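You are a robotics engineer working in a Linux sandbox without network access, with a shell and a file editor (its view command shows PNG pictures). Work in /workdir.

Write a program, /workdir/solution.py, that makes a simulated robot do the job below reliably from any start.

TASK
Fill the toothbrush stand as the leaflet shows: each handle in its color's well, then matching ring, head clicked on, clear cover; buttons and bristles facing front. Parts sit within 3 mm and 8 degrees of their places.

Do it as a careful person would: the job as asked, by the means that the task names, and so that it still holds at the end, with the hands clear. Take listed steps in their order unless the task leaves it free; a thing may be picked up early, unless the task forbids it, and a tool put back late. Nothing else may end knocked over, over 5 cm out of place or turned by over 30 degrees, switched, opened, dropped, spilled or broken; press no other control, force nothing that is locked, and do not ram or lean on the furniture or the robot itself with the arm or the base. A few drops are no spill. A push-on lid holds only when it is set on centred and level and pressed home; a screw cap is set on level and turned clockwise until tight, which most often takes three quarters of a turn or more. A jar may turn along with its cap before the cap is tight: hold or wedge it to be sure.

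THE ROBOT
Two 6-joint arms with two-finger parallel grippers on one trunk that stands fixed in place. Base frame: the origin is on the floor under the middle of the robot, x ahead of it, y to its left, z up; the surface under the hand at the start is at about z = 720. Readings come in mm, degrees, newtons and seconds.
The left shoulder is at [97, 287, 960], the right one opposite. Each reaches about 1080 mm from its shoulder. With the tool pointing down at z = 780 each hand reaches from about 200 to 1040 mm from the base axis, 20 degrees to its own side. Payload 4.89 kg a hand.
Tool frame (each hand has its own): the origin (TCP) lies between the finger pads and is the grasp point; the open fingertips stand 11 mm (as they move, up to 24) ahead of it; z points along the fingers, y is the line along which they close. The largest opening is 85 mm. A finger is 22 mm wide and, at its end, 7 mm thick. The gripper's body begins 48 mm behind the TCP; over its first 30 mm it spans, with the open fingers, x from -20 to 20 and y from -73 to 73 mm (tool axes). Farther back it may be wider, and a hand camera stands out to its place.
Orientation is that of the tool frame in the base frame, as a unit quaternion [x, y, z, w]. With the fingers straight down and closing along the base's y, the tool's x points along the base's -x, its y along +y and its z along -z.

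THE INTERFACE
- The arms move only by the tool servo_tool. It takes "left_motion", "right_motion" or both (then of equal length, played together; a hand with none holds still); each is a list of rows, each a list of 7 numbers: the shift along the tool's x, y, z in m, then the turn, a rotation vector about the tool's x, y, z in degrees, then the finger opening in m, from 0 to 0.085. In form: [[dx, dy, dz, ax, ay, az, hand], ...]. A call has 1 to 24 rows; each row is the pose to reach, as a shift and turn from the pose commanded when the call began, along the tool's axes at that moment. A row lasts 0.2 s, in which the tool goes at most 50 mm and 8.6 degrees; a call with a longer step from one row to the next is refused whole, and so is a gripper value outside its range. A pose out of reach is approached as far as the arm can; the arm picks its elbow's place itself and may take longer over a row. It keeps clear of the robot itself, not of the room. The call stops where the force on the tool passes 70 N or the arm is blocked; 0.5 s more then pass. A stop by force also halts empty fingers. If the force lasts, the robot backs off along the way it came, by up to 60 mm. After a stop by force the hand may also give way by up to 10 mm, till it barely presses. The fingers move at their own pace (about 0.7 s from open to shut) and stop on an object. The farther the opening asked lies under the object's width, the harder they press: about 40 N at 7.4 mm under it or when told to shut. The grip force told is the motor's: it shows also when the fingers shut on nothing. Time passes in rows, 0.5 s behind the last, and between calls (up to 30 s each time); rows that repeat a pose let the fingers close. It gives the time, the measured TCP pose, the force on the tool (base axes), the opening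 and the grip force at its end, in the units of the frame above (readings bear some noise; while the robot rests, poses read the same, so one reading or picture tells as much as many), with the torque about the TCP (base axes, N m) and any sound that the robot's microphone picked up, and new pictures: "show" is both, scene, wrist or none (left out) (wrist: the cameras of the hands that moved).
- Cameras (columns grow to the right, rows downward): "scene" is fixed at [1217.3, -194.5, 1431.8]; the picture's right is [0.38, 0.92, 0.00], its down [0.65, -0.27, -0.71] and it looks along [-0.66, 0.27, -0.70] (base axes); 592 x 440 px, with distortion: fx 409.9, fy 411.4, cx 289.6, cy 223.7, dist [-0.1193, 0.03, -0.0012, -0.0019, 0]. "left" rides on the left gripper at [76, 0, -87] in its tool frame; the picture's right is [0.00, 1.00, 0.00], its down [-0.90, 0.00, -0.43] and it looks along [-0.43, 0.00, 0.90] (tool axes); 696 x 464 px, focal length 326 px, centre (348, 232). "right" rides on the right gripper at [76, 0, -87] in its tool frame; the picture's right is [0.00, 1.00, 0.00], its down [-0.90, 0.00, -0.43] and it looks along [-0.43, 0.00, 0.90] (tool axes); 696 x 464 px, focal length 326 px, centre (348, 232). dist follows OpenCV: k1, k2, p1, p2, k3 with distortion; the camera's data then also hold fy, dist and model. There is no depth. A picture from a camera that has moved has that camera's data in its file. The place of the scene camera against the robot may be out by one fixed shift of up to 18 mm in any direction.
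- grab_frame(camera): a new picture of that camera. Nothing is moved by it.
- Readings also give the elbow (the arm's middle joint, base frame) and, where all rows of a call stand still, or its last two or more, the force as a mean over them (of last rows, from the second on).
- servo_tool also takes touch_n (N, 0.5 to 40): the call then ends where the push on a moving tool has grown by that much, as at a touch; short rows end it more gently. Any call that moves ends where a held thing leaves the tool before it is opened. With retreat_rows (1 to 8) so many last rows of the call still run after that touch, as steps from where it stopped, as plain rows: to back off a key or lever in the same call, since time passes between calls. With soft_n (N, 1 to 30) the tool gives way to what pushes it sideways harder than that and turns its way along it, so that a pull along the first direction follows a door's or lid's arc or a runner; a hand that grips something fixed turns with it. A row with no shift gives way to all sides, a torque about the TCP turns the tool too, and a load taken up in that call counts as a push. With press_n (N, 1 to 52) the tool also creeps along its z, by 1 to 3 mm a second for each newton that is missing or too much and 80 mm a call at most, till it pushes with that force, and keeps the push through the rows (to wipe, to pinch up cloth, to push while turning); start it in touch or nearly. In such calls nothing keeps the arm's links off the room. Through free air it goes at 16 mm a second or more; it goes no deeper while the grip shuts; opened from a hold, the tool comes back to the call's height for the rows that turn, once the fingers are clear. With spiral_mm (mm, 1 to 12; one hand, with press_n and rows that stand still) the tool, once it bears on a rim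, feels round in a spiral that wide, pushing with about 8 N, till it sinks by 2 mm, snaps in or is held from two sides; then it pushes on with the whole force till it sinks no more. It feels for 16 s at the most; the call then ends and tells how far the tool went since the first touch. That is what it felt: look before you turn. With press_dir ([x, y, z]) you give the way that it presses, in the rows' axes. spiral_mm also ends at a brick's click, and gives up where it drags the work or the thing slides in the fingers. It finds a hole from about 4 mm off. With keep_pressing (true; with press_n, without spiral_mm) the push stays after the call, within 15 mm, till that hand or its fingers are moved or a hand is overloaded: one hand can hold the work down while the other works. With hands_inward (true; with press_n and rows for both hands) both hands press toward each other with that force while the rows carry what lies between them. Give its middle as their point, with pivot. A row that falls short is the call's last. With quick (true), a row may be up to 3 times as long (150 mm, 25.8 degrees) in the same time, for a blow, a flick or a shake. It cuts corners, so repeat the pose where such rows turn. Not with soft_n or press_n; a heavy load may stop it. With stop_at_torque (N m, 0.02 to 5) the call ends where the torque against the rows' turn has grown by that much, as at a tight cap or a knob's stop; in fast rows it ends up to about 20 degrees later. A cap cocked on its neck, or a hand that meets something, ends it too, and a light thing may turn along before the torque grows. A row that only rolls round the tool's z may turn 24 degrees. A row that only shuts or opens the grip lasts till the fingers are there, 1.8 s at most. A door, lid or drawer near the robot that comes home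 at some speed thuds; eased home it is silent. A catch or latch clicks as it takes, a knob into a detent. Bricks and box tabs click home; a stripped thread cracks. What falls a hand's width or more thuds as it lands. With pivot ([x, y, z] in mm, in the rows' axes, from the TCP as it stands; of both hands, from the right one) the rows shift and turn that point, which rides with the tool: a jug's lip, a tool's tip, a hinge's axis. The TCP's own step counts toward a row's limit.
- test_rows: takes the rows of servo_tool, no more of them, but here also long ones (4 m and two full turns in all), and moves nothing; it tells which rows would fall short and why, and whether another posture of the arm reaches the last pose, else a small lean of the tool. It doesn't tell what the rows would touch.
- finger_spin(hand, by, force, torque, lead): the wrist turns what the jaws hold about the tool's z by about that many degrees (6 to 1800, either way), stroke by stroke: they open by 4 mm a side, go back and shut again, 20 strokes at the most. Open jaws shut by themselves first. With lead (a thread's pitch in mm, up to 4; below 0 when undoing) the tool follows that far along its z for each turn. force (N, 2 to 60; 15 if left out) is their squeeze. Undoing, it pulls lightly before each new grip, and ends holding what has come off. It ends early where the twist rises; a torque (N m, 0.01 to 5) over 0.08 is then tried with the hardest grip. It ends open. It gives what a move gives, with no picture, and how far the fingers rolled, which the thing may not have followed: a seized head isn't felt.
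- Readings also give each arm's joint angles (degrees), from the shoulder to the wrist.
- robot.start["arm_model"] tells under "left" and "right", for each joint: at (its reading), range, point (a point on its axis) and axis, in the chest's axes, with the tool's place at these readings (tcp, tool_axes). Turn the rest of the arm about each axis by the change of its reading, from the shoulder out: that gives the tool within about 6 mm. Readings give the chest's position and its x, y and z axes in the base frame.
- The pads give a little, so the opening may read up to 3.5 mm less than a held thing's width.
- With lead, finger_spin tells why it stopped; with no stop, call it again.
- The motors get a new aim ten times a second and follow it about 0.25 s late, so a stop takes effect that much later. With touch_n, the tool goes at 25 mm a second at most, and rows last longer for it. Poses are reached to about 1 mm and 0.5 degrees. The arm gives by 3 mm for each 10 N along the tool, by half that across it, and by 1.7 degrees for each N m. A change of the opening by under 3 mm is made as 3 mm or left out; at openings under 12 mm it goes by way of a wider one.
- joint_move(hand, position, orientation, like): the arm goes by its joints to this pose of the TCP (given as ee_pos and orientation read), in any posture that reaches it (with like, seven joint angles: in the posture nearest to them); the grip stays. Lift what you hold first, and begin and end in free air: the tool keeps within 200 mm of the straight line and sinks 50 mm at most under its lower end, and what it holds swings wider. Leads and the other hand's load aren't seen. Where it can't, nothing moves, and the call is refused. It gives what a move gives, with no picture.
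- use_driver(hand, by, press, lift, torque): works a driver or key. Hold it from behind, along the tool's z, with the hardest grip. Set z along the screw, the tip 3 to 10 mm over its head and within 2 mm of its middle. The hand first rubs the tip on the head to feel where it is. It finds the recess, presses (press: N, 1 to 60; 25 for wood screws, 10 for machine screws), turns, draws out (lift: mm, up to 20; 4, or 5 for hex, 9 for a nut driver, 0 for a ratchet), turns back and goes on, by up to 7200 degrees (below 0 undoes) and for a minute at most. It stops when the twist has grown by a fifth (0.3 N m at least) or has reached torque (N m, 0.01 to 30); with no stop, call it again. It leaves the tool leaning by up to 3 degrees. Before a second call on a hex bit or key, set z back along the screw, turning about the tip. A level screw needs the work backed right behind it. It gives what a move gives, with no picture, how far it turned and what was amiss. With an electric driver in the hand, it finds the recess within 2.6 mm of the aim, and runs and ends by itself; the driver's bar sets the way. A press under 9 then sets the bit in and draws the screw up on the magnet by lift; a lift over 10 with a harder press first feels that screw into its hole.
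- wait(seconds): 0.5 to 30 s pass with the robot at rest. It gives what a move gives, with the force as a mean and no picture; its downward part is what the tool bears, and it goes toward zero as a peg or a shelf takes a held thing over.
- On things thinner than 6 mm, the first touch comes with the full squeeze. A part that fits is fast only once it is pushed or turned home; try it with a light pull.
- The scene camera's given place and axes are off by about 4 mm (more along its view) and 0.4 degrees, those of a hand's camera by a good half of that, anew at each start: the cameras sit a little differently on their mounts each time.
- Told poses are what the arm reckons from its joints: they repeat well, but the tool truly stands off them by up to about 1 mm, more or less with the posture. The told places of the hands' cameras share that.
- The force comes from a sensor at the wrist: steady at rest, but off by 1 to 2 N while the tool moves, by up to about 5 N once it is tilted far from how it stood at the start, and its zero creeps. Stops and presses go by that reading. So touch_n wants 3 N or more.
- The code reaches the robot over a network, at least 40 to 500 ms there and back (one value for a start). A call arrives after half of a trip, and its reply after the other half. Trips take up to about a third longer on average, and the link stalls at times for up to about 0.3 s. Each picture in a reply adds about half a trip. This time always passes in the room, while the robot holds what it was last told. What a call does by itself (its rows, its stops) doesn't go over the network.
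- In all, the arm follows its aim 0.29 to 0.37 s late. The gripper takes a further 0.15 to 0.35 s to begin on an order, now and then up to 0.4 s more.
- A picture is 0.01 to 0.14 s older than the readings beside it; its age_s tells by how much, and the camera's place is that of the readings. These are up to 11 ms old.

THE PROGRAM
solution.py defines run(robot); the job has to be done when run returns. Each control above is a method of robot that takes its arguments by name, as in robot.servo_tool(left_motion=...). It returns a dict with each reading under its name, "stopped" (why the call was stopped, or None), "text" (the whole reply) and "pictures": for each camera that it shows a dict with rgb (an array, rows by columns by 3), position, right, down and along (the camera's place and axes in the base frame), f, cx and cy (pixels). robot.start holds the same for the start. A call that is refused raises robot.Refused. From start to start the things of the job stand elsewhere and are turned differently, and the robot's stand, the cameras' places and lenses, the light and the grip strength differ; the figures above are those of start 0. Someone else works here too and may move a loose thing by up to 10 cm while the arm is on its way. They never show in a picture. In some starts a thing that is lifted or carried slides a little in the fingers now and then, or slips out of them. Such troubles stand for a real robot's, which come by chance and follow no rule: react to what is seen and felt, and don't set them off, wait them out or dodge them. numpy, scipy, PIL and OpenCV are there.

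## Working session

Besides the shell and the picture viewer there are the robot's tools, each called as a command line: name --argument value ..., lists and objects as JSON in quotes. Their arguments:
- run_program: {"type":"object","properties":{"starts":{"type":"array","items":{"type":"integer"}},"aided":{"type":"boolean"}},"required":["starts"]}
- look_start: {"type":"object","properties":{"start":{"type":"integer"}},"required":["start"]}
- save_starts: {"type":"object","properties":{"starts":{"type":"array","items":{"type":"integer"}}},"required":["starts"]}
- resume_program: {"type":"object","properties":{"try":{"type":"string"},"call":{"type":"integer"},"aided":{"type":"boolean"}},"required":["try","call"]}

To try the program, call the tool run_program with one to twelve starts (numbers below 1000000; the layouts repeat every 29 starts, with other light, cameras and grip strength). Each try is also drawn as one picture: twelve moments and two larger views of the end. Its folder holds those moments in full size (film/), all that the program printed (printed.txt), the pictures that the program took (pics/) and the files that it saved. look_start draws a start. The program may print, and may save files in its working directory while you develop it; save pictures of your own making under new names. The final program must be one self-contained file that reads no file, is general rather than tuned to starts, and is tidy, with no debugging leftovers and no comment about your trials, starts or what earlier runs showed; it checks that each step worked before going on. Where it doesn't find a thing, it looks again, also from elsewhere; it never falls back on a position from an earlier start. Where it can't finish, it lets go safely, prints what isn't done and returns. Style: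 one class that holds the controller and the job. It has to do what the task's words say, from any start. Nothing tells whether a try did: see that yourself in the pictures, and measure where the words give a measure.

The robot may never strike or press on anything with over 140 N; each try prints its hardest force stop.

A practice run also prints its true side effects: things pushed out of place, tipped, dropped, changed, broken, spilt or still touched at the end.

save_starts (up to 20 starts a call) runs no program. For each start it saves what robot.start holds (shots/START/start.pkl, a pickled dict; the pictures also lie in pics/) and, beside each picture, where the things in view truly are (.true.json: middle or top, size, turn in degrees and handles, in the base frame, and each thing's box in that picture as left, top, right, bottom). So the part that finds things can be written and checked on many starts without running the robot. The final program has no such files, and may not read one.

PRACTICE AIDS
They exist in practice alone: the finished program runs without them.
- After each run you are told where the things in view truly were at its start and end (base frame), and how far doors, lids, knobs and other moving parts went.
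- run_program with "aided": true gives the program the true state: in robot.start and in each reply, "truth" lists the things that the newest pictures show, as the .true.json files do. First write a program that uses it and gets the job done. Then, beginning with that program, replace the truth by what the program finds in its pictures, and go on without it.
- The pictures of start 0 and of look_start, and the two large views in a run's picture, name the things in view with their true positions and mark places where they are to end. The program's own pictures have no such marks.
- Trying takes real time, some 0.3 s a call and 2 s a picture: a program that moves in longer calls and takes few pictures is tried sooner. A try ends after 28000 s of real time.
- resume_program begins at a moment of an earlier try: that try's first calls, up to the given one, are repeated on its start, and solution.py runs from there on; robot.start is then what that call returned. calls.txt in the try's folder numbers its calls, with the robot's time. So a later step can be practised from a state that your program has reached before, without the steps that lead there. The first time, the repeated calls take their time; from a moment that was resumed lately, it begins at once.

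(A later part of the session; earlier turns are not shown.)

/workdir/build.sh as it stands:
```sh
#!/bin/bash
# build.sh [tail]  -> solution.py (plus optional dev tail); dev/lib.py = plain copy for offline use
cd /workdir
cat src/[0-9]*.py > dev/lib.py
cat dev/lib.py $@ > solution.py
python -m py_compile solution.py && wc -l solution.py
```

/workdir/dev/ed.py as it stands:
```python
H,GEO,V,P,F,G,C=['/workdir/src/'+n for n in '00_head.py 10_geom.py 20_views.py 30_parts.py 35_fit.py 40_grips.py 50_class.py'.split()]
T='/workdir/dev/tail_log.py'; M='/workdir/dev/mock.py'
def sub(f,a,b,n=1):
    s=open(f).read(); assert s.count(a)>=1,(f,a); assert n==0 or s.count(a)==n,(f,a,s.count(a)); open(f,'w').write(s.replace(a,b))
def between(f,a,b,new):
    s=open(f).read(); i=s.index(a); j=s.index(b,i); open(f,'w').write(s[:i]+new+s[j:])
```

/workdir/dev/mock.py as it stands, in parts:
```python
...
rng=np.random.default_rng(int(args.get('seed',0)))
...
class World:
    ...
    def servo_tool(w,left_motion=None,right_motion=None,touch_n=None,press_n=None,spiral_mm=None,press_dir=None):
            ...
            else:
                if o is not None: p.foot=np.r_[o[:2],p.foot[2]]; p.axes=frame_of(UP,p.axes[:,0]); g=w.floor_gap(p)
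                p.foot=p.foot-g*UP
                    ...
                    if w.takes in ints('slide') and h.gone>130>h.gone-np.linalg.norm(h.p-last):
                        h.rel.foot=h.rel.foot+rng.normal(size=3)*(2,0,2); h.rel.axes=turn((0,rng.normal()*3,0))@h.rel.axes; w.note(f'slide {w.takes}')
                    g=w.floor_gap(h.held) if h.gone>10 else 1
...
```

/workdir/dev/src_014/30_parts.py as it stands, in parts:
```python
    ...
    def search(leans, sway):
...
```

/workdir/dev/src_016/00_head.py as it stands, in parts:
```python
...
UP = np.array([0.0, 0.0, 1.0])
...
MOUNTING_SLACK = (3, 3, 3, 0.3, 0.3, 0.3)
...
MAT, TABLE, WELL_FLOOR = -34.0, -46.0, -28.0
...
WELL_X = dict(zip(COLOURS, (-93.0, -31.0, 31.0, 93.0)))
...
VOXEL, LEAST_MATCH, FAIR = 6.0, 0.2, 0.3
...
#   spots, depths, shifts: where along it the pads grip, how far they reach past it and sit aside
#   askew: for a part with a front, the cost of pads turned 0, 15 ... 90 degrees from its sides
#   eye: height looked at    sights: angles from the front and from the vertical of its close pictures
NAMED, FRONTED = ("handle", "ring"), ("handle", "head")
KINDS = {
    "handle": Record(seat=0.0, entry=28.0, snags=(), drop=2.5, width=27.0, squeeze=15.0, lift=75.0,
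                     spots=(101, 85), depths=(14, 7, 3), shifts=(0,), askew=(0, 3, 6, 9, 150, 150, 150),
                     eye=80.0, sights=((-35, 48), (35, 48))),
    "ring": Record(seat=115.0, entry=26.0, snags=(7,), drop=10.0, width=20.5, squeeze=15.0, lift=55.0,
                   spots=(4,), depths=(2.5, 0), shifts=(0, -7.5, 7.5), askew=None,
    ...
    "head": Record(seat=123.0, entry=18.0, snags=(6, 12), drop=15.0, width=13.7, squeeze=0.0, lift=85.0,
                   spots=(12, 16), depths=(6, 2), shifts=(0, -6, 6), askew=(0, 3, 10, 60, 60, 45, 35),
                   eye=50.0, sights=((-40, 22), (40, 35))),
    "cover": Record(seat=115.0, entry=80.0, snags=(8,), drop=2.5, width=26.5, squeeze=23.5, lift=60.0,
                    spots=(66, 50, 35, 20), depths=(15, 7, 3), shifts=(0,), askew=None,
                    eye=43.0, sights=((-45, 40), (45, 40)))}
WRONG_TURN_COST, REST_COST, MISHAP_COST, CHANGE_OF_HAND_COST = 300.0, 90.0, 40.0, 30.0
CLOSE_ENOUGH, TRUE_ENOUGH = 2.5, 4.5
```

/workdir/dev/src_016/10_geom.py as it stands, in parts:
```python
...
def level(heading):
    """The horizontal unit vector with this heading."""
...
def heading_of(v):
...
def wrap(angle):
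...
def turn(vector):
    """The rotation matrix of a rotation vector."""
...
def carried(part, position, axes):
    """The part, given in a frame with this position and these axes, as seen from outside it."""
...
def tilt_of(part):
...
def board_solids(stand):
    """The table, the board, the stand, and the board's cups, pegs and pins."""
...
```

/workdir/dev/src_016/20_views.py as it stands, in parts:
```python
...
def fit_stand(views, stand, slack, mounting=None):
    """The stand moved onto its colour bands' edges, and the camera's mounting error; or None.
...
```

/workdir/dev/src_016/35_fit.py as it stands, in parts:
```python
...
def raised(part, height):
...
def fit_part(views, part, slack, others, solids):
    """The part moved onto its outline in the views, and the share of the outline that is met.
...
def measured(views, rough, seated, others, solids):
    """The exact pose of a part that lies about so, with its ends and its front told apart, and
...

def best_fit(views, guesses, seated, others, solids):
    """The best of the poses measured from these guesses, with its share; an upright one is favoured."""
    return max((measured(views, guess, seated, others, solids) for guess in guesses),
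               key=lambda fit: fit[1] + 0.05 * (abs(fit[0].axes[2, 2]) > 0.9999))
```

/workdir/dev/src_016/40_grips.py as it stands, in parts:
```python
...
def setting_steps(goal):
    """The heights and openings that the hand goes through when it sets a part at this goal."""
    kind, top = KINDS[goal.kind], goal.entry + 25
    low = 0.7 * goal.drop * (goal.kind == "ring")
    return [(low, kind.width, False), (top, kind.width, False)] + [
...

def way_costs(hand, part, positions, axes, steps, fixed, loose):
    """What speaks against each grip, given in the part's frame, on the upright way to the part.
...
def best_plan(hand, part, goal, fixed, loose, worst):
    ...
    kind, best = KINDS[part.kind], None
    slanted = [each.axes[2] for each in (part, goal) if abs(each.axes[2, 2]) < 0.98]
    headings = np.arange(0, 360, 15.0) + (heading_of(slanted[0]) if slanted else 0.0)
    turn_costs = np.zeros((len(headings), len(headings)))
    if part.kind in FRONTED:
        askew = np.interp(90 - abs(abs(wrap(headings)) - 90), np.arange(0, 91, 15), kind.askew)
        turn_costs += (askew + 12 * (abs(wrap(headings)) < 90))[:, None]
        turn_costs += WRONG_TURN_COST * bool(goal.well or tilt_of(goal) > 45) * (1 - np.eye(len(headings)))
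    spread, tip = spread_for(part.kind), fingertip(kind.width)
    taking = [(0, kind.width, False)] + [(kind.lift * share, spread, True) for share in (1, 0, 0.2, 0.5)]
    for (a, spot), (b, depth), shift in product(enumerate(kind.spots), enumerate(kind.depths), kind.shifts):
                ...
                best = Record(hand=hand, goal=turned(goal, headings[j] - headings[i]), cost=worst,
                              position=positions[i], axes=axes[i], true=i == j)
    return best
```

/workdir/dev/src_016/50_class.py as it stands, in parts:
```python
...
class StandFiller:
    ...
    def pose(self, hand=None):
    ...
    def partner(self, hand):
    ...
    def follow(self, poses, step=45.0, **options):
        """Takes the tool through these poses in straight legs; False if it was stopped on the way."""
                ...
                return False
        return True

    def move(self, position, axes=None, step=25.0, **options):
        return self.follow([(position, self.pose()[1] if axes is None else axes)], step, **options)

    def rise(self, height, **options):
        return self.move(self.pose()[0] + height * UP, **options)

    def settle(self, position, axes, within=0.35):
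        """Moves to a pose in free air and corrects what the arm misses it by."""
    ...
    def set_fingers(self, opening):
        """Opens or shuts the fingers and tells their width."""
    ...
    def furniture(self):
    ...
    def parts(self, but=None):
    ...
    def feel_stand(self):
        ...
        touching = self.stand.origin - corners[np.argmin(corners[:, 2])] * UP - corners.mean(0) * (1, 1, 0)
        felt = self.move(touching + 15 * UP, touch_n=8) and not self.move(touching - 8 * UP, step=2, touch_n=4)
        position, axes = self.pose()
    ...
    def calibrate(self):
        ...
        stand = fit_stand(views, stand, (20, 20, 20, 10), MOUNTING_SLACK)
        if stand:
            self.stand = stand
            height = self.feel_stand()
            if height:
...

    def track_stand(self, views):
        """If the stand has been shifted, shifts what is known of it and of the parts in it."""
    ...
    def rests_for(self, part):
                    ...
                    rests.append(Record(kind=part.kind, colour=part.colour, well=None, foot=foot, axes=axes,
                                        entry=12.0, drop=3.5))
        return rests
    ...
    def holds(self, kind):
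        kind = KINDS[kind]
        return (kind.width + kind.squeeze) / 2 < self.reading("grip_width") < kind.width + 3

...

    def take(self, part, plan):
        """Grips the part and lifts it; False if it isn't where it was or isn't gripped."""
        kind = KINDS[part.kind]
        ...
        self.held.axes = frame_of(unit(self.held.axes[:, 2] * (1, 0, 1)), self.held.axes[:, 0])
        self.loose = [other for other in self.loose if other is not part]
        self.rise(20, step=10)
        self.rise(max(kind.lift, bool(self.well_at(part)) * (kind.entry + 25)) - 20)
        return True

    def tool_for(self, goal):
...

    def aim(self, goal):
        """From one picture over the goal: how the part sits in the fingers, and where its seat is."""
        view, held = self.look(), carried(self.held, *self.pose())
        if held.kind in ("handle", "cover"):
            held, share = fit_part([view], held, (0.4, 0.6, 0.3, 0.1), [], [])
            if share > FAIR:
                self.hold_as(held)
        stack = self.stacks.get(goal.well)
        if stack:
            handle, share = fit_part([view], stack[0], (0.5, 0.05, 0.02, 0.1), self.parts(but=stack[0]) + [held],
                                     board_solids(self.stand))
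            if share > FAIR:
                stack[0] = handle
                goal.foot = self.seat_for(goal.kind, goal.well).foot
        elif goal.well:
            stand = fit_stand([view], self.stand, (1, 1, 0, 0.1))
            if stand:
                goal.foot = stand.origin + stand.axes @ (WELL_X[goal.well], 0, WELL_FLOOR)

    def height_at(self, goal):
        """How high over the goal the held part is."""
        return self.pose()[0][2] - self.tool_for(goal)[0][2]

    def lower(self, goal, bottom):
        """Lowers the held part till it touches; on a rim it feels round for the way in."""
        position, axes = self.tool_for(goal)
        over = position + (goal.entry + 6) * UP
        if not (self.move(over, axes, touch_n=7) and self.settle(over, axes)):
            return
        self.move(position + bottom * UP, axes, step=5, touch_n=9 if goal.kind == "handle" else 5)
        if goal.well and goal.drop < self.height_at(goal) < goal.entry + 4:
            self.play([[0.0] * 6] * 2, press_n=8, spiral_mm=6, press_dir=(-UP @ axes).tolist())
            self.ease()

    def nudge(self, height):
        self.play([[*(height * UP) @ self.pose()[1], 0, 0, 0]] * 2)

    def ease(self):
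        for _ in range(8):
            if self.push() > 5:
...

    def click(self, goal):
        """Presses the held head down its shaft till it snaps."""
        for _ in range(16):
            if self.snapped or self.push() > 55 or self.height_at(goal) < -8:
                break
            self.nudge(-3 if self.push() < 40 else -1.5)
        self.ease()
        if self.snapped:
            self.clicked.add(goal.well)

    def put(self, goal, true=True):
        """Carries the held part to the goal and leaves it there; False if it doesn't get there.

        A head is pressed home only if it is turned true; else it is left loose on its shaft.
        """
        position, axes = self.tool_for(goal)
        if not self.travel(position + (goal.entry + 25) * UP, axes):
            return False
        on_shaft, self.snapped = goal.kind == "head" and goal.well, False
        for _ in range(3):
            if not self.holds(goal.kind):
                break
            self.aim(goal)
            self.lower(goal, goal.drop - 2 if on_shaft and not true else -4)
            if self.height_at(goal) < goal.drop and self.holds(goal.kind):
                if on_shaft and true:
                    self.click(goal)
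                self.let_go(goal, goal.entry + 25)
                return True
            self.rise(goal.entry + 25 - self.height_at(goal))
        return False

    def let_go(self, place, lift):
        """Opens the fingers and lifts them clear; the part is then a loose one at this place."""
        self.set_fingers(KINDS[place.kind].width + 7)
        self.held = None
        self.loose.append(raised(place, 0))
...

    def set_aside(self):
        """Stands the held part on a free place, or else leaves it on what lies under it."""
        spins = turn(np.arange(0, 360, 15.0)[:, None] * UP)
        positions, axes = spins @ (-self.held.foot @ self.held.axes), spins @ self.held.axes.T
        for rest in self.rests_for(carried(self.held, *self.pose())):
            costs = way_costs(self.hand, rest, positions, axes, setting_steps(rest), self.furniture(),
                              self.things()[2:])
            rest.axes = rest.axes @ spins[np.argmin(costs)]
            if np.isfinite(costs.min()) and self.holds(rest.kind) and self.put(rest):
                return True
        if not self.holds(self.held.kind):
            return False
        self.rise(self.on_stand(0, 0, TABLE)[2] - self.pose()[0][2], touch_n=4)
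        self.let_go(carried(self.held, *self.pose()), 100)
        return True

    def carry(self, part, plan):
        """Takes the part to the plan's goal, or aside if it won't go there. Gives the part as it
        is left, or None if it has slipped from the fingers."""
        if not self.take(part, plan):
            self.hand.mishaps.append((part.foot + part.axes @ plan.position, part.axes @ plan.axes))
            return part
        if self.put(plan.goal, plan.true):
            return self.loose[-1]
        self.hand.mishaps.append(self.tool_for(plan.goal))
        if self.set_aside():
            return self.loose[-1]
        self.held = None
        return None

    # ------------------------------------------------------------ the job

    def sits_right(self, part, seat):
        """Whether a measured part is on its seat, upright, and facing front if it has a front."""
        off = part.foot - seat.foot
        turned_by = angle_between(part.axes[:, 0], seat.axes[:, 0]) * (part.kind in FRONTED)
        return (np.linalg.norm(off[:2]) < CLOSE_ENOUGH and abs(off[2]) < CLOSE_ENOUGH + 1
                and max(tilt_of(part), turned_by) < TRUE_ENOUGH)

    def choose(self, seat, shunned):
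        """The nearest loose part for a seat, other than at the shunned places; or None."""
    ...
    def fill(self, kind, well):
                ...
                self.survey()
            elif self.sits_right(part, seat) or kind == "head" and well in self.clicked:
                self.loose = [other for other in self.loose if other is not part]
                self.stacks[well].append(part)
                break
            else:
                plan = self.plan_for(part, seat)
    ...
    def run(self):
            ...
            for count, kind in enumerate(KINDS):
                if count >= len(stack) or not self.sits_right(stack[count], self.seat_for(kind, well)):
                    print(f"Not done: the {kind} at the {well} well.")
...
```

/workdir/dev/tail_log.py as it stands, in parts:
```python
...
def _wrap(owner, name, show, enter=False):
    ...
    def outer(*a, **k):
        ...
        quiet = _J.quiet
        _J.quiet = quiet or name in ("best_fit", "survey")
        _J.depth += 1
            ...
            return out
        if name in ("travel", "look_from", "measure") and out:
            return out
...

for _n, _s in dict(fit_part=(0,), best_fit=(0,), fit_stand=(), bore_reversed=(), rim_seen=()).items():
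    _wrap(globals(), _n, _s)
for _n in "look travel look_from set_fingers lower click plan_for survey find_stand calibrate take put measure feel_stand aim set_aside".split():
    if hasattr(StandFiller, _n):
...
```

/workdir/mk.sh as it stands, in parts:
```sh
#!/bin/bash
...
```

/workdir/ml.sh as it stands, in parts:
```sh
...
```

```bash
cd /workdir/dev && cat > e1.py <<'EOF'
from ed import *
# constants
between(H,'#   askew:','#   eye:','''#   askew: for a part with a front, the cost of pads turned by these angles from its sides
''')
sub(H,'''snags=(), drop=2.5, width=27.0, squeeze=15.0, lift=75.0,
                     spots=(101, 85), depths=(14, 7, 3), shifts=(0,), askew=(0, 3, 6, 9, 150, 150, 150),''',
'''snags=(), drop=22.0, width=27.0, squeeze=15.0, lift=75.0,
                     spots=(91, 101, 80), depths=(14, 7, 3), shifts=(0,), askew={0: 0, 45: 9, 60: 150},''')
sub(H,'snags=(7,), drop=10.0','snags=(7,), drop=13.0')
sub(H,'askew=(0, 3, 10, 60, 60, 45, 35),','askew={0: 10, 22.5: 0, 45: 60, 90: 35},')
sub(H,'snags=(8,), drop=2.5','snags=(8,), drop=5.0')
sub(H,'spots=(66, 50, 35, 20)','spots=(58, 70, 40, 20)')
sub(H,'''CLOSE_ENOUGH, TRUE_ENOUGH = 2.5, 4.5
''','''# A head's shank has eight sides; pads on those that lie this far askew set it true.
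SHANK_FLAT = 22.5
CLOSE_ENOUGH, UPRIGHT_ENOUGH, TRUE_ENOUGH, TURN_ALLOWED = 3.5, 4.5, 3.0, 8.0
''')
# fit
between(F,'def best_fit(','ZZZ','') if False else None
s=open(F).read(); i=s.index('def best_fit(')
open(F,'w').write(s[:i]+'''def best_fit(views, guesses, seated, others, solids):
    """The best of the poses measured from these guesses, with its share; an upright one is favoured."""
    favour = 0.25 if guesses[0].kind == "ring" else 0.05
    return max((measured(views, guess, seated, others, solids) for guess in guesses),
               key=lambda fit: fit[1] + favour * (abs(fit[0].axes[2, 2]) > 0.9999))


def held_fit(view, part):
    """The pose of a part in the fingers, where it may have slid down, with its share."""
    firm = fit_part([view], part, (0.4, 0.6, 0.3, 0.1), [], [])
    slid = max((fit_part([view], raised(part, -drop), (0.6, 2, 1, 3), [], []) for drop in range(0, 31, 5)),
               key=lambda fit: fit[1])
    return slid if slid[1] > firm[1] + 0.08 else firm
''')
# grips
sub(G,'low = 0.7 * goal.drop * (goal.kind == "ring")','low = (7.0 if goal.well else 2.5) * (goal.kind == "ring")')
between(G,'    slanted = [each','    spread, tip','''    slanted = [each.axes[2] for each in (part, goal) if abs(each.axes[2, 2]) < 0.98]
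    headings = np.arange(0, 360, 15.0) + (heading_of(slanted[0]) if slanted else SHANK_FLAT * (part.kind == "head"))
    askew = 90 - abs(abs(wrap(headings)) - 90)
    true = np.diag((abs(askew - SHANK_FLAT) < 4) | (part.kind != "head"))
    turn_costs = np.zeros(true.shape)
    if part.kind in FRONTED:
        turn_costs += (np.interp(askew, *zip(*kind.askew.items())) + 12 * (abs(wrap(headings)) < 90))[:, None]
        turn_costs += WRONG_TURN_COST * (~true * bool(goal.well) + (tilt_of(goal) > 45) * (1 - np.eye(len(true))))
''')
sub(G,'true=i == j)','true=true[i, j])')
# class
sub(C,'touching - 8 * UP, step=2','touching - 16 * UP, step=2')
between(C,'''        if stand:
            self.stand = stand
            height''','    def track_stand','''        if not stand:
            return
        self.stand, other = stand, self.partner(hand).stand
        height = self.feel_stand() or other and other.origin[2]
        if height:
            stand.origin[2] = height
            stand = fit_stand(views, stand, (5, 5, 0, 2), MOUNTING_SLACK) or stand
            self.stand, hand.stand, hand.error = stand, stand, stand.error

''')
sub(C,'entry=12.0, drop=3.5))','entry=12.0, drop=np.inf))')
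sub(C,'return (kind.width + kind.squeeze) / 2 < self','return kind.squeeze + 1 < self')
sub(C,'''    def take(self, part, plan):
        """Grips the part and lifts it; False if it isn't where it was or isn't gripped."""''','''    def grip(self, part, plan):
        """Grips the part; False if it isn't where it was or isn't gripped."""''')
sub(C,'''        self.loose = [other for other in self.loose if other is not part]
        self.rise(20, step=10)
        self.rise(max(kind.lift, bool(self.well_at(part)) * (kind.entry + 25)) - 20)
        return True
''','''        return True

    def release(self, lift=0.0):
        """Opens the fingers and lifts them clear."""
        kind, self.held = KINDS[self.held.kind], None
        self.set_fingers(kind.width + 7)
        self.rise(max(lift, kind.lift))
''')
between(C,'    def aim(','    def height_at','''    def aim(self, goal):
        """From one picture over the goal: how the part sits in the fingers, and where its seat is."""
        view, held = self.look(), carried(self.held, *self.pose())
        if held.kind in ("handle", "cover"):
            held, share = held_fit(view, held)
            if share > FAIR:
                self.hold_as(held)
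        if not goal.well:
            return
        self.track_stand([view])
        stack = self.stacks[goal.well]
        if stack:
            handle, share = fit_part([view], stack[0], (0.5, 0.05, 0.02, 0.1), self.parts(but=stack[0]) + [held],
                                     board_solids(self.stand))
            stack[0] = handle if share > FAIR else stack[0]
            goal.foot = self.seat_for(goal.kind, goal.well).foot
        else:
            stand = fit_stand([view], self.stand, (1, 1, 0, 0.1)) or self.stand
            goal.foot = stand.origin + stand.axes @ (WELL_X[goal.well], 0, WELL_FLOOR)

''')
between(C,'    def lower(','    def nudge','''    def lower(self, goal, bottom):
        """Lowers the held part till it touches; from a rim it is lifted and tried a little aside."""
        position, axes = self.tool_for(goal)
        over = position + (goal.entry + 6) * UP
        if not (self.move(over, axes, touch_n=7) and self.settle(over, axes)):
            return
        touch = 9 if goal.kind == "handle" else 5
        self.move(position + bottom * UP, axes, step=5, touch_n=touch)
        for aside, around in product((1.5, 3), (90, 270, 30, 210, 150, 330)):
            if not (goal.drop < self.height_at(goal) < goal.entry + 4 and self.holds(goal.kind)):
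                break
            self.rise(7)
            spot = position + aside * level(heading_of(axes[:, 1]) + around)
            self.follow([(spot + height * UP, axes) for height in (self.height_at(goal), bottom)], 5, touch_n=touch)

''')
between(C,'    def ease(','    def set_aside','''    def click(self, goal):
        """Presses the held head down its shaft till it snaps, and eases off."""
        for _ in range(16):
            if self.snapped or self.push() > 55 or self.height_at(goal) < -8:
                break
            self.nudge(-3 if self.push() < 40 else -1.5)
        for _ in range(8):
            if self.push() > 5:
                self.nudge(self.push() / 3)
        if self.snapped:
            self.clicked.add(goal.well)

    def put(self, goal, true=True):
        """Carries the held part to the goal and leaves it there; False if it doesn't get there.

        A head is pressed home only if it is turned true; else it is left loose on its shaft.
        """
        on_shaft, self.snapped, top = goal.kind == "head" and goal.well, False, goal.entry + 25
        for _ in range(3):
            position, axes = self.tool_for(goal)
            if not (self.holds(goal.kind) and self.travel(position + top * UP, axes) and self.holds(goal.kind)):
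                break
            self.aim(goal)
            if np.linalg.norm(self.tool_for(goal)[0] - position) > 10:
                continue
            self.lower(goal, goal.drop - 2 if on_shaft and not true else -4)
            if self.height_at(goal) < goal.drop and self.holds(goal.kind):
                if on_shaft and true:
                    self.click(goal)
                self.loose.append(raised(goal, 0))
                self.release(top)
                return True
            self.rise(top - self.height_at(goal))
        return False

''')
between(C,'    def set_aside(','    # ------------------------------------------------------------ the job','''    def set_aside(self):
        """Stands the held part on a free place, or else leaves it on what lies under it; False if
        it has left the fingers."""
        spins = turn(np.arange(0, 360, 15.0)[:, None] * UP)
        positions, axes = spins @ (-self.held.foot @ self.held.axes), spins @ self.held.axes.T
        for rest in self.rests_for(carried(self.held, *self.pose())):
            if not self.holds(rest.kind):
                return False
            costs = way_costs(self.hand, rest, positions, axes, setting_steps(rest), self.furniture(),
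                              self.things()[2:])
            rest.axes = rest.axes @ spins[np.argmin(costs)]
            if np.isfinite(costs.min()) and self.put(rest):
                return True
        if not self.holds(self.held.kind):
            return False
        self.rise(self.on_stand(0, 0, TABLE)[2] - self.pose()[0][2], touch_n=4)
        self.loose.append(carried(self.held, *self.pose()))
        self.release(100)
        return True

    def carry(self, part, plan):
        """Takes the part to the plan's goal, or aside if it won't go there. Gives the part as it
        is left, or None if it has slipped from the fingers."""
        if not self.grip(part, plan):
            self.hand.mishaps.append((part.foot + part.axes @ plan.position, part.axes @ plan.axes))
            return part
        kind = KINDS[part.kind]
        self.loose = [other for other in self.loose if other is not part]
        self.rise(20, step=10)
        self.rise(max(kind.lift, bool(self.well_at(part)) * (kind.entry + 25)) - 20)
        if self.put(plan.goal, plan.true):
            return self.loose[-1]
        self.hand.mishaps.append(self.tool_for(plan.goal))
        if self.set_aside():
            return self.loose[-1]
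        self.held = None
        return None

''')
between(C,'    def sits_right(','    def choose','''    def turn_of(self, part):
        """How far a part that has a front is turned from the stand's front."""
        return wrap(heading_of(part.axes[:, 0]) - heading_of(-self.stand.axes[:, 1])) * (part.kind in FRONTED)

    def sits_right(self, part, seat, turn_allowed):
        """Whether a measured part is on its seat, upright, and turned by no more than is allowed."""
        off = part.foot - seat.foot
        return (max(np.linalg.norm(off[:2]), abs(off[2])) < CLOSE_ENOUGH and tilt_of(part) < UPRIGHT_ENOUGH
                and abs(self.turn_of(part)) < turn_allowed)

    def face_front(self, well):
        """Turns the handle in its well, by the head if that is on, till both face front."""
        fronted = [part for part in self.stacks[well] if part.kind in FRONTED]
        for _ in range(3):
            error = np.mean([self.turn_of(part) for part in fronted])
            part, goal = fronted[-1], self.seat_for(fronted[-1].kind, well)
            goal.foot, goal.axes = part.foot, turn(-error * UP) @ part.axes
            plan = abs(error) > TRUE_ENOUGH and self.plan(part, goal, WRONG_TURN_COST)
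            if not plan:
                break
            self.work_with(plan.hand)
            if self.grip(part, plan):
                self.move(*self.tool_for(goal))
                self.release()
            for part in fronted:
                self.measure(part)

''')
sub(C,'''            elif self.sits_right(part, seat) or kind == "head" and well in self.clicked:
                self.loose = [other for other in self.loose if other is not part]
                self.stacks[well].append(part)
                break
''','''            elif self.sits_right(part, seat, 20) or kind == "head" and well in self.clicked:
                self.loose = [other for other in self.loose if other is not part]
                self.stacks[well].append(part)
                if kind == "ring":
                    self.measure(self.stacks[well][0])
                if kind != "cover":
                    self.face_front(well)
                break
''')
sub(C,'self.sits_right(stack[count], self.seat_for(kind, well)):','self.sits_right(stack[count], self.seat_for(kind, well), TURN_ALLOWED):')
sub(T,'calibrate take put','calibrate grip put face_front')
sub(T,'dict(fit_part=(0,), best_fit=(0,),','dict(fit_part=(0,), best_fit=(0,), held_fit=(),')
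sub(T,'name in ("best_fit", "survey")','name in ("best_fit", "survey", "held_fit")')
sub(T,'if name in ("travel", "look_from", "measure") and out:','if name in ("travel", "look_from", "measure", "grip", "put") and out:')
sub(M,'''h.rel.foot=h.rel.foot+rng.normal(size=3)*(2,0,2); h.rel.axes=turn((0,rng.normal()*3,0))@h.rel.axes;''','''h.rel.foot=h.rel.foot+(rng.normal(size=3)*(2,0,2) if h.held.kind=='ring' else -20*UP@h.A); h.rel.axes=turn((0,rng.normal()*1,0))@h.rel.axes@turn(rng.normal()*6*UP);''')
sub(M,'''                if o is not None: p.foot=np.r_[o[:2],p.foot[2]]''','''                if 'twist' in args and p.kind in FRONTED and rng.uniform()<.5: p.axes=p.axes@turn(rng.normal()*8*UP)
                if o is not None: p.foot=np.r_[o[:2],p.foot[2]]''')
EOF
python e1.py && cd .. && ./build.sh dev/tail_log.py && ./mk.sh 0 "3 slide=1,3,6,11,12,16,17" "10 twist" "25 slip=3,10"
```

```text
1756 solution.py
== layout 0 {}
== 0 OK calls 461 shots 125 takes 16 t 765 real 45
== layout 3 {'slide': '1,3,6,11,12,16,17'}
  [76] slide 1
  [122] slide 3
  [182] slide 6
  [258] HAND HITS handle [711. -37. 738.] -1
  [258] HAND HITS handle [711. -37. 738.] -3
  [310] slide 11
  [339] slide 12
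  [447] slide 16
  [476] slide 17
== 3 OK calls 611 shots 160 takes 22 t 980 real 54
== layout 10 {'twist': 1}
== 10 OK calls 569 shots 150 takes 21 t 994 real 67
== layout 25 {'slip': '3,10'}
  [118] slip 3
  [118] handle lies at [786. 608. 746.] heading 110 front up -1.0
  [297] slip 10
  [297] ring lies at [774. 534. 736.] heading 0 front up 0.0
== 25 OK calls 560 shots 154 takes 20 t 961 real 74
```

```bash
cd /workdir && ./ml.sh 3 225 262; echo; ./ml.sh 3 305 345; echo; grep -n face_front /tmp/mock/10/log.txt | head -20
```

```text
 229 best_fit ((v227 v229)) -> (<yellow ring 483,-263,724.0 y90.0 T180.0@60> 0.99) TRUE [ 483. -263. 724.] y90 T180 d[-0. -0. 0.] [-0.53, -0.53, -0.47]
 229 plan_for () -> <plan right c77 pos[ 13.07 7.66 -17.08] tilt128 cam-150 trueFalse to <yellow ring 545,-187,742.3 y-120.4 T90.0@60>>
 232 fit_part ((v232)) -> (<yellow ring 483,-263,724.0 y90.0 T180.0@60> 0.98) TRUE [ 483. -263. 724.] y90 T180 d[-0. -0. 0.]
 239 aim () -> None nominal <yellow ring 545.1,-187,779.3 y-120.4 T90.0@60> TRUE [ 545. -187. 779.3] y-120 T90 d[ 0.1 -0. 0. ] goal [ 542.98 -190.45 742.29]
 241 ! touch None at [534.3, -205.2, 757.5] F[0, 0, 1]
 241 lower () -> None h=0.0 at [ 534.3 -205.2 757.5] F[0. 0. 1.] grip 20.5 0.0
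 247 best_fit ((v245 v247)) -> (<yellow ring 545,-187,742.2 y-120.3 T90.1@60> 0.99) TRUE [ 545. -187. 742.3] y-120 T90 d[ 0. 0. -0.1] [-0.2, -0.2, 0.02]
 247 plan_for () -> <plan right c84 pos[16.7 9.79 15.17] tilt60 cam30 trueFalse to yellow>
 250 fit_part ((v250)) -> (<yellow ring 545,-187,742.3 y-120.3 T90.1@60> 0.98) TRUE [ 545. -187. 742.3] y-120 T90 d[0. 0. 0.]
 257 fit_part ((v257)) -> (<yellow handle 710.9,-37.2,808.6 y-0.0 T0.1@-119> 0.94) TRUE [711. -37. 808.5] y0 T0 d[-0.1 -0.2 0.1]
 257 aim () -> None nominal <yellow ring 711.1,-37,908.1 y-60.0 T0.0@-26> TRUE [711.1 -36.9 908. ] y-60 T0 d[-0. -0.1 0.1] goal [710.9 -37.22 853.04]
 259 ! touch None at [701.3, -54, 868.1] F[0, 0, 1]
 259 lower () -> None h=-0.1 at [701.3 -54. 868.1] F[0. 0. 1.] grip 20.5 0.0

 305 fit_part ((v305)) -> (< head 590,-137,768.0 y25.2 T0.0@42> 0.97) TRUE [ 590. -137. 768.] y25 T0 d[ 0. -0. -0.]
 312 fit_part ((v312)) -> (<pink handle 587.1,-36.8,808.4 y0.0 T0.1@-101> 0.77) TRUE [587. -37. 808.5] y0 T0 d[ 0.1 0.2 -0.1]
 312 aim () -> None nominal < head 587,-37,940.1 y0.0 T0.0@-76> TRUE [587.1 -37.4 920. ] y1 T1 d[-0.1 0.4 20.1] goal [587.04 -36.93 861.04]
 313 ! touch None at [587, -37, 924] F[0, 0, 1]
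 313 lower () -> None h=32.0 at [587. -37. 924.] F[0. 0. 1.] grip 13.7 0.0
 316 fit_part ((v316)) -> (<pink handle 587,-36.8,808.4 y0.0 T0.1@-102> 0.77) TRUE [587. -37. 808.5] y0 T0 d[ 0. 0.2 -0.1]
 316 aim () -> None nominal < head 587.1,-37,940.0 y0.0 T0.0@-66> TRUE [587.2 -37.3 920. ] y1 T1 d[-0.1 0.3 20. ] goal [587.02 -36.97 861.04]
 317 ! touch None at [587, -37, 924] F[0, 0, 1]
 317 lower () -> None h=32.0 at [587. -37. 924.] F[0. 0. 1.] grip 13.7 0.0
 320 fit_part ((v320)) -> (<pink handle 587,-36.8,808.4 y0.0 T0.1@-102> 0.77) TRUE [587. -37. 808.5] y0 T0 d[ 0. 0.2 -0.1]
 320 aim () -> None nominal < head 587.1,-37,940.0 y0.0 T0.0@-66> TRUE [587.2 -37.3 920. ] y1 T1 d[-0.1 0.3 20. ] goal [587.02 -36.96 861.04]
 321 ! touch None at [587, -37, 924] F[0, 0, 1]
 321 lower () -> None h=32.0 at [587. -37. 924.] F[0. 0. 1.] grip 13.7 0.0
 322 put () -> False
 324 aim () -> None nominal < head 545,-177,805.0 y-105.0 T0.0@49> TRUE [ 544.6 -177.1 785. ] y-104 T1 d[ 0.4 0.1 20. ] goal [ 545. -177. 732.04]
 325 ! touch None at [545, -177, 783.1] F[0, 0, 1]
 325 lower () -> None h=20.1 at [ 545. -177. 783.1] F[0. 0. 1.] grip 13.7 0.0
 327 set_aside () -> True
 331 best_fit ((v329 v331)) -> (< head 544.5,-177.1,768.0 y-103.8 T0.1@-172> 0.97) TRUE [ 544.6 -177.1 768.1] y-104 T1 d[-0.1 0. -0.1] 
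 331 plan_for () -> <plan right c3 pos[ 0. 0. 31.07] tilt0 cam-23 trueTrue to pink>
 334 fit_part ((v334)) -> (< head 544.5,-177.1,768.0 y-103.8 T0.1@-171> 0.93) TRUE [ 544.6 -177.1 768.1] y-104 T1 d[-0.1 -0. -0.1]
 341 fit_part ((v341)) -> (<pink handle 587,-36.8,808.4 y0.0 T0.1@-102> 0.79) TRUE [587. -37. 808.5] y0 T0 d[ 0. 0.2 -0.1]
 341 aim () -> None nominal < head 587,-36.9,940.1 y0.0 T0.0@-25> TRUE [586.7 -38. 920.1] y9 T2 d[ 0.3 1.1 20. ] goal [586.99 -36.9 861.04]
 342 ! touch None at [587, -36.9, 924] F[0, 0, 1]
 342 lower () -> None h=32.0 at [587. -36.9 924. ] F[0. 0. 1.] grip 13.7 0.0
 345 fit_part ((v345)) -> (<pink handle 587,-36.8,808.4 y0.0 T0.1@-101> 0.79) TRUE [587. -37. 808.5] y0 T0 d[ 0. 0.2 -0.1]
 345 aim () -> None nominal < head 587,-36.8,940.0 y0.0 T0.0@-66> TRUE [586.7 -37.9 920. ] y9 T2 d[ 0.3 1.1 20. ] goal [587. -36.9 861.04]

53:  97   face_front () -> None [0.5s]
69: 119   face_front () -> None [0.0s]
92: 161   face_front () -> None [0.7s]
108: 184   face_front () -> None [0.0s]
124: 212   face_front () -> None [0.0s]
142: 246   face_front () -> None [0.0s]
158: 273   face_front () -> None [0.0s]
174: 300   face_front () -> None [0.0s]
191: 326   face_front () -> None [0.0s]
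208: 352   face_front () -> None [0.0s]
225: 378   face_front () -> None [0.0s]
248: 422   face_front () -> None [1.2s]
```

```bash
cd /workdir && W=150 ./lg.sh 016_start25 200 330 | grep -v -E '^ <(blue|pink|green| cover| head|yellow ring)' | head -40
```

```text
 200 lower  h=11.4 F[0.3 0. 0.9] grip 26.4 37.0
 202 fit_part (<yellow handle 867.6,617,837.9 y-30 T0.3@165> 0.65) y-27 T1 d[-4.4 -3. 9.9]
 202 aim  y-27 T1 d[-4.7 -2.7 10. ]
 208 lower  h=11.2 F[ 0.2 -0.2 0.4] grip 26.4 37.1
 209 put False
 210 ! LEFT F[0.5, -0.1, -0.1]
 210 travel ([503.05 240.19 879.05]) -> False
 210 put False
 210 set_aside False
 211 ! None thud, thud F[0.3, 0.1, 0]
 227 survey 
 <yellow handle 598.5,332.8,800.9 y-156.4 T22.8@-130> y-108 T90 d[-230.5 391.8 786.9]
 231 best_fit (<yellow handle 617.7,354,801.2 y-44.5 T0.0@-62> 0.17) y-108 T90 d[-211.3 413. 787.2] 
 231 measure False
 248 survey 
 <yellow handle 594.7,322.5,795.3 y-150.4 T33.4@-125> y-108 T90 d[-234.3 381.5 781.3]
 250 travel ([540.72 235.08 861.35]) -> False
 252 best_fit (<yellow handle 617.5,354.3,801.2 y-25.6 T0.0@-50> 0.15) y-108 T90 d[-211.5 413.3 787.2] 
 252 measure False
 272 survey 
 <yellow handle 616.7,352.1,801.1 y-180 T0.0@0> y-108 T90 d[-212.3 411.1 787.1]
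 277 best_fit (<yellow handle 617.3,352.5,801.2 y178.3 T0.0@-66> 0.13) y-108 T90 d[-211.7 411.5 787.2] 
 277 measure False
 294 survey 
 <yellow handle 616,353.2,801.1 y-144 T0.0@0> y-108 T90 d[-213. 412.2 787.1]
 298 best_fit (<yellow handle 607.7,398.1,787.8 y-81.9 T39.7@101> 0.19) y-108 T90 d[-221.3 457.1 773.8] 
 298 measure False
 316 survey 
 <yellow handle 616.8,352.6,801.1 y162 T0.0@0> y-108 T90 d[-212.2 411.6 787.1]
 320 best_fit (<yellow handle 616.9,352.6,801.2 y163.6 T0.0@-175> 0.17) y-108 T90 d[-212.1 411.6 787.2] 
 320 measure False
 320 > fill (handle green) t=678
 323 travel ([365.9 239.34 871.15]) -> False
 326 best_fit (<green handle 378.5,334.4,800.9 y-9.5 T0.6@15> 0.76) y-10 T0 d[-1.5 0.4 -2.1] 
 326 plan_for <plan left c5 pos[ 0. 0. 111.45] tilt0 cam-0 to green>
 329 fit_part (<green handle 378.6,333.7,800.9 y-9.5 T0.6@15> 0.85) y-10 T0 d[-1.4 -0.3 -2.1]
```

run_program --starts '[11,25,14,5]' --aided true

```text
start 11: the program ran to its end; ended at 1818 s after 839 calls; force stops 0; side effects: none; picture: runs/017_start11/film.png
truly, at the start (base frame, mm): pink sonic handle middle [930.0, 18.0, 803.0], turned -30.0 degrees; pink name ring middle [453.0, -193.0, 731.0], turned 29.0 degrees; brush cover middle [573.0, 97.0, 763.0], turned -70.0 degrees; blue sonic handle middle [530.0, 18.0, 803.0], turned 40.0 degrees; blue name ring middle [915.0, -231.0, 724.0], turned -93.0 degrees; brush cover middle [487.0, -108.0, 775.0], turned 35.0 degrees; yellow sonic handle middle [1005.0, 18.0, 803.0], turned 60.0 degrees; yellow name ring middle [494.0, -173.0, 736.0], turned 40.0 degrees; brush cover middle [937.0, 126.0, 733.0], turned -179.0 degrees; green sonic handle middle [455.0, 18.0, 803.0], turned -55.0 degrees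; green name ring middle [865.0, -137.0, 736.0], turned 0.0 degrees; brush cover middle [760.0, 78.0, 775.0], turned 3.0 degrees; sonic brush head middle [640.0, -87.0, 768.0], turned 25.0 degrees; sonic brush head middle [700.0, -87.0, 768.0], turned -40.0 degrees; sonic brush head middle [760.0, -88.0, 768.0], turned 10.0 degrees; sonic brush head middle [820.0, -87.0, 768.0], turned 55.0 degrees
truly, at the end (base frame, mm): pink sonic handle middle [637.0, 13.0, 809.0], turned 0.0 degrees; brush cover middle [637.0, 13.0, 896.0], turned -71.0 degrees; blue sonic handle middle [699.0, 13.0, 809.0], turned 1.0 degrees; blue name ring middle [699.0, 13.0, 857.0], turned -64.0 degrees; brush cover middle [760.0, 13.0, 896.0], turned 34.0 degrees; yellow sonic handle middle [761.0, 13.0, 809.0], turned 0.0 degrees; brush cover middle [937.0, 126.0, 733.0], turned -179.0 degrees; green sonic handle middle [823.0, 13.0, 809.0], turned 0.0 degrees; green name ring middle [823.0, 12.0, 857.0], turned 14.0 degrees; brush cover middle [699.0, 14.0, 896.0], turned 77.0 degrees; sonic brush head middle [823.0, 12.0, 897.0], turned -2.0 degrees
Not done: the cover at the green well.

start 25: the program ran to its end; ended at 1103 s after 642 calls; force stops 0; side effects: none; picture: runs/017_start25/film.png
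truly, at the start (base frame, mm): pink sonic handle middle [716.0, 670.0, 803.0], turned 15.0 degrees; pink name ring middle [592.0, 261.0, 736.0], turned 95.0 degrees; brush cover middle [523.0, 313.0, 775.0], turned -125.0 degrees; blue sonic handle middle [433.0, 387.0, 803.0], turned 85.0 degrees; blue name ring middle [846.0, 540.0, 736.0], turned 15.0 degrees; brush cover middle [250.0, 348.0, 733.0], turned -90.0 degrees; yellow sonic handle middle [769.0, 723.0, 803.0], turned 105.0 degrees; yellow name ring middle [618.0, 354.0, 736.0], turned 44.0 degrees; brush cover middle [586.0, 624.0, 775.0], turned -35.0 degrees; green sonic handle middle [380.0, 334.0, 803.0], turned -10.0 degrees; green name ring middle [779.0, 515.0, 736.0], turned 45.0 degrees; brush cover middle [580.0, 698.0, 733.0], turned 50.0 degrees; sonic brush head middle [585.0, 391.0, 768.0], turned 70.0 degrees; sonic brush head middle [627.0, 433.0, 768.0], turned 5.0 degrees; sonic brush head middle [670.0, 476.0, 768.0], turned 55.0 degrees; sonic brush head middle [712.0, 518.0, 768.0], turned 100.0 degrees
truly, at the end (base frame, mm): pink sonic handle middle [512.0, 460.0, 809.0], turned 46.0 degrees; brush cover middle [512.0, 460.0, 896.0], turned -109.0 degrees; blue sonic handle middle [556.0, 503.0, 809.0], turned 45.0 degrees; brush cover middle [643.0, 591.0, 896.0], turned 11.0 degrees; yellow sonic handle middle [600.0, 548.0, 809.0], turned 45.0 degrees; brush cover middle [556.0, 503.0, 896.0], turned 69.0 degrees; green sonic handle middle [644.0, 591.0, 809.0], turned 45.0 degrees; brush cover middle [599.0, 546.0, 896.0], turned -171.0 degrees; leaflet middle [326.0, 643.0, 853.0], turned 53.0 degrees

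start 14: the program ran to its end; ended at 1144 s after 629 calls; force stops 0; side effects: none; picture: runs/017_start14/film.png
truly, at the start (base frame, mm): pink sonic handle middle [880.0, 168.0, 803.0], turned -30.0 degrees; pink name ring middle [480.0, -32.0, 736.0], turned -135.0 degrees; brush cover middle [421.0, 226.0, 775.0], turned 71.0 degrees; blue sonic handle middle [480.0, 168.0, 803.0], turned 40.0 degrees; blue name ring middle [880.0, 13.0, 736.0], turned 0.0 degrees; brush cover middle [539.0, 272.0, 749.0], turned 174.0 degrees; yellow sonic handle middle [955.0, 168.0, 803.0], turned 60.0 degrees; yellow name ring middle [573.0, -3.0, 736.0], turned 169.0 degrees; brush cover middle [896.0, -36.0, 775.0], turned 77.0 degrees; green sonic handle middle [405.0, 168.0, 803.0], turned -55.0 degrees; green name ring middle [815.0, 13.0, 736.0], turned 0.0 degrees; brush cover middle [866.0, 271.0, 751.0], turned -51.0 degrees; sonic brush head middle [590.0, 63.0, 768.0], turned 25.0 degrees; sonic brush head middle [650.0, 63.0, 768.0], turned -40.0 degrees; sonic brush head middle [710.0, 62.0, 768.0], turned 10.0 degrees; sonic brush head middle [770.0, 63.0, 768.0], turned 55.0 degrees
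truly, at the end (base frame, mm): pink sonic handle middle [588.0, 163.0, 809.0], turned 0.0 degrees; brush cover middle [774.0, 163.0, 896.0], turned 70.0 degrees; blue sonic handle middle [649.0, 163.0, 809.0], turned 0.0 degrees; brush cover middle [586.0, 163.0, 896.0], turned 59.0 degrees; yellow sonic handle middle [711.0, 163.0, 809.0], turned 0.0 degrees; brush cover middle [712.0, 162.0, 896.0], turned 77.0 degrees; green sonic handle middle [773.0, 163.0, 809.0], turned -1.0 degrees; brush cover middle [649.0, 164.0, 896.0], turned 93.0 degrees

start 5: the program ran to its end; ended at 1378 s after 755 calls; force stops 1, the hardest at 70 N; side effects: none; picture: runs/017_start5/film.png
truly, at the start (base frame, mm): pink sonic handle middle [880.0, 68.0, 803.0], turned -30.0 degrees; pink name ring middle [553.0, -160.0, 724.0], turned -34.0 degrees; brush cover middle [437.0, -59.0, 775.0], turned 102.0 degrees; blue sonic handle middle [480.0, 68.0, 803.0], turned 40.0 degrees; blue name ring middle [803.0, -201.0, 724.0], turned -8.0 degrees; brush cover middle [528.0, 165.0, 763.0], turned 150.0 degrees; yellow sonic handle middle [955.0, 68.0, 803.0], turned 60.0 degrees; yellow name ring middle [391.0, -143.0, 730.0], turned 180.0 degrees; brush cover middle [912.0, 132.0, 775.0], turned 139.0 degrees; green sonic handle middle [405.0, 68.0, 803.0], turned -55.0 degrees; green name ring middle [815.0, -87.0, 736.0], turned 0.0 degrees; brush cover middle [764.0, 176.0, 745.0], turned 11.0 degrees; sonic brush head middle [590.0, -37.0, 768.0], turned 25.0 degrees; sonic brush head middle [650.0, -37.0, 768.0], turned -40.0 degrees; sonic brush head middle [710.0, -37.0, 768.0], turned 10.0 degrees; sonic brush head middle [770.0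, -37.0, 768.0], turned 55.0 degrees
truly, at the end (base frame, mm): pink sonic handle middle [587.0, 63.0, 809.0], turned -2.0 degrees; brush cover middle [773.0, 63.0, 896.0], turned 131.0 degrees; blue sonic handle middle [649.0, 63.0, 809.0], turned 0.0 degrees; brush cover middle [588.0, 63.0, 896.0], turned 135.0 degrees; yellow sonic handle middle [711.0, 63.0, 809.0], turned 0.0 degrees; brush cover middle [710.0, 63.0, 896.0], turned 139.0 degrees; green sonic handle middle [773.0, 63.0, 809.0], turned -1.0 degrees; brush cover middle [648.0, 62.0, 896.0], turned 85.0 degrees
```

```bash
cd /workdir && cat > dev/sm.py <<'EOF'
"""per-fill summary of runs"""
import sys,re,glob
for name in sys.argv[1:]:
  for d in sorted(glob.glob(f'/workdir/runs/{name}*')):
    print('==',d.split('/')[-1]); row=[]; 
    for line in open(d+'/log.txt'):
        n=line.split()[0] if line.split() else ''
        m=re.search(r'> fill \((\w+) (\w+)',line)
        if m:
            if row: print(' '.join(row)[:230])
            row=[f'{n} {m[1]} {m[2]}:']
        elif m:=re.search(r'plan_for .*<plan (\w)\w+ c(\d+) .*tilt(\d+) .*true(\w)\w+ to (.)',line): row.append(f'P{m[1]}{m[2]}'+('>rest' if m[5]=='<' else ''))
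        elif re.search(r'plan_for .*-> None',line): row.append('NOPLAN')
        elif m:=re.search(r' lower .*h=([-\d.]+)',line): row.append(f'h{float(m[1]):.0f}')
        elif m:=re.search(r' click .*h=([-\d.]+).*grip ([\d.]+)',line): row.append(f'click{float(m[1]):.0f}/{m[2]}')
        elif m:=re.search(r' best_fit .*-> \(<\w* (handle|head) [\d.,-]+ y([-\d.]+) .*> ([\d.]+)\)(?:.*TRUE \[.*\] y([-\d]+))?',line): row.append(f'({m[1][:2]}{float(m[2]):.0f}'+(f'/{m[4]})' if m[4] else ')'))
        elif 'left the tool' in line: row.append('SLIP')
        elif re.search(r' (measure|grip|put) .*-> False',line): row.append(re.search(r' (measure|grip|put) ',line)[1].upper()+'-F')
        elif ' survey ' in line: row.append('SURVEY')
        elif 'set_aside' in line: row.append('ASIDE')
        elif 'thud' in line: row.append('THUD')
        elif re.search(r'! .*(70 N|blocked|passed)',line): row.append('FORCE@'+n)
        elif 'Traceback' in line: row.append('CRASH')
    print(' '.join(row)[:230])
EOF
python dev/sm.py 017
```

```text
== 017_start11
SURVEY
67 handle pink: (ha-30/-30) Pr23 h0 (ha0/0)
99 handle blue: (ha39/40) Pr11 h-0 (ha1/1)
125 handle yellow: (ha60/60) Pl119 (ha-126/60) (ha12/60) Pr247 (ha64/60) (ha63/60) Pl121 (ha-138/60) (ha-73/60) Pr74 (ha61/60) (ha65/60) Pr105 h-1 (ha-5/-5) (ha0/0)
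222 handle green: (ha-55/-55) Pr11 h-1 (ha0/0)
252 ring pink: Pr27 h10 (ha0/0)
285 ring blue: Pr0 h1 (ha1/1)
320 ring yellow: Pr93>rest h1 Pr83 GRIP-F Pr85 h7 (ha-0/0)
390 ring green: Pr1 h2 (ha0/0)
425 head pink: (he27/25) Pr6 h14 click1/12.4 (he-0/0)
468 head blue: (he-41/-40) Pr7 h12 click1/12.4 (he-1/-1)
507 head yellow: (he11/10) Pr40 h12 click1/12.4 (he-1/0)
544 head green: (he54/55) Pr14 h12 click1/12.7 (he-2/-2)
586 cover pink: Pr0 h-0
613 cover blue: Pr4 h-0
644 cover yellow: NOPLAN Pr0 h-0
682 cover green: NOPLAN SURVEY SURVEY SURVEY SURVEY
759 cover green: NOPLAN SURVEY SURVEY SURVEY SURVEY
== 017_start14
SURVEY
62 handle pink: (ha-30/-30) Pl5 h0 (ha-1/0)
92 handle blue: (ha39/40) Pl13 h-1 (ha1/1)
122 handle yellow: (ha63/60) Pl19 h-0 (ha-3/-3) (ha0/0)
169 handle green: (ha-54/-55) Pl11 h-0 (ha-1/-1)
200 ring pink: Pl0 h0 (ha-1/0)
236 ring blue: Pl1 h0 (ha1/1)
273 ring yellow: Pl1 h1 (ha0/0)
307 ring green: Pl0 h0 (ha-0/-1)
338 head pink: (he25/25) Pl8 h12 click-0/12.5 (he0/0)
373 head blue: (he-41/-40) Pl11 h12 click-0/12.5 (he-1/-1)
413 head yellow: (he10/10) Pl37 h11 click0/12.5 (he-1/0)
445 head green: (he54/55) Pl17 h11 click-0/12.5 (he0/1)
484 cover pink: Pl66 h3
516 cover blue: Pl107 h1
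561 cover yellow: Pl12 h-1
596 cover green: Pl0 h-0
== 017_start25
SURVEY
66 handle pink: (ha15/15) Pl5 h-0 (ha46/46)
98 handle blue: (ha85/85) Pl14 h-1 (ha45/45)
127 handle yellow: (ha105/105) Pl14 h-1 (ha45/45)
153 handle green: (ha-10/-10) Pl11 h-0 (ha45/45)
183 ring pink: Pl0 h0 (ha46/46)
218 ring blue: Pl0 h0 (ha45/45)
250 ring yellow: Pl1 h0 (ha45/45)
281 ring green: Pl0 h0 (ha45/45)
309 head pink: (he70/70) Pl14 h12 click0/12.4 (he44/45)
347 head blue: (he4/5) Pl11 h11 click0/12.8 (he42/42)
388 head yellow: (he56/55) Pl44 h15 click4/12.4 (he47/46)
427 head green: (he100/100) Pl19 h11 click-0/12.8 (he41/41)
466 cover pink: Pl0 h-0
493 cover blue: Pl8 h-1
525 cover yellow: Pl39>rest h0 Pl67 h0
584 cover green: Pl41>rest h-4 Pl64 h1
== 017_start5
SURVEY
68 handle pink: (ha-30/-30) Pr15 h-0 (ha-1/0)
100 handle blue: (ha39/40) Pr11 h0 (ha-4/-3) (ha0/0)
147 handle yellow: (ha61/60) Pl52 (ha65/60) Pl22 h-1 (ha-5/-5) (ha-1/0)
200 handle green: (ha-54/-55) Pl11 h-0 (ha-1/-1)
231 ring pink: Pl67>rest GRIP-F Pr98>rest Pr76>rest h1 Pr71 h4 (ha-2/-2)
306 ring blue: Pr0 h1 (ha0/0)
341 ring yellow: Pr27 FORCE@356 PUT-F ASIDE SURVEY Pr30 h1 (ha-0/0)
413 ring green: Pr2 h3 (ha-1/-1)
448 head pink: (he27/25) Pr5 h13 click0/12.4 (he0/0)
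488 head blue: (he-41/-40) Pr7 h12 click1/12.4 (he0/0)
528 head yellow: (he11/10) Pr40 h12 click1/12.8 (he3/3)
563 head green: (he54/55) Pr14 h12 click0/12.4 (he-1/-1)
603 cover pink: Pr0 h-0
630 cover blue: Pr38>rest h-4 Pr68 h2
690 cover yellow: Pl30 Pl0 h-0
723 cover green: Pl0 h-0
```

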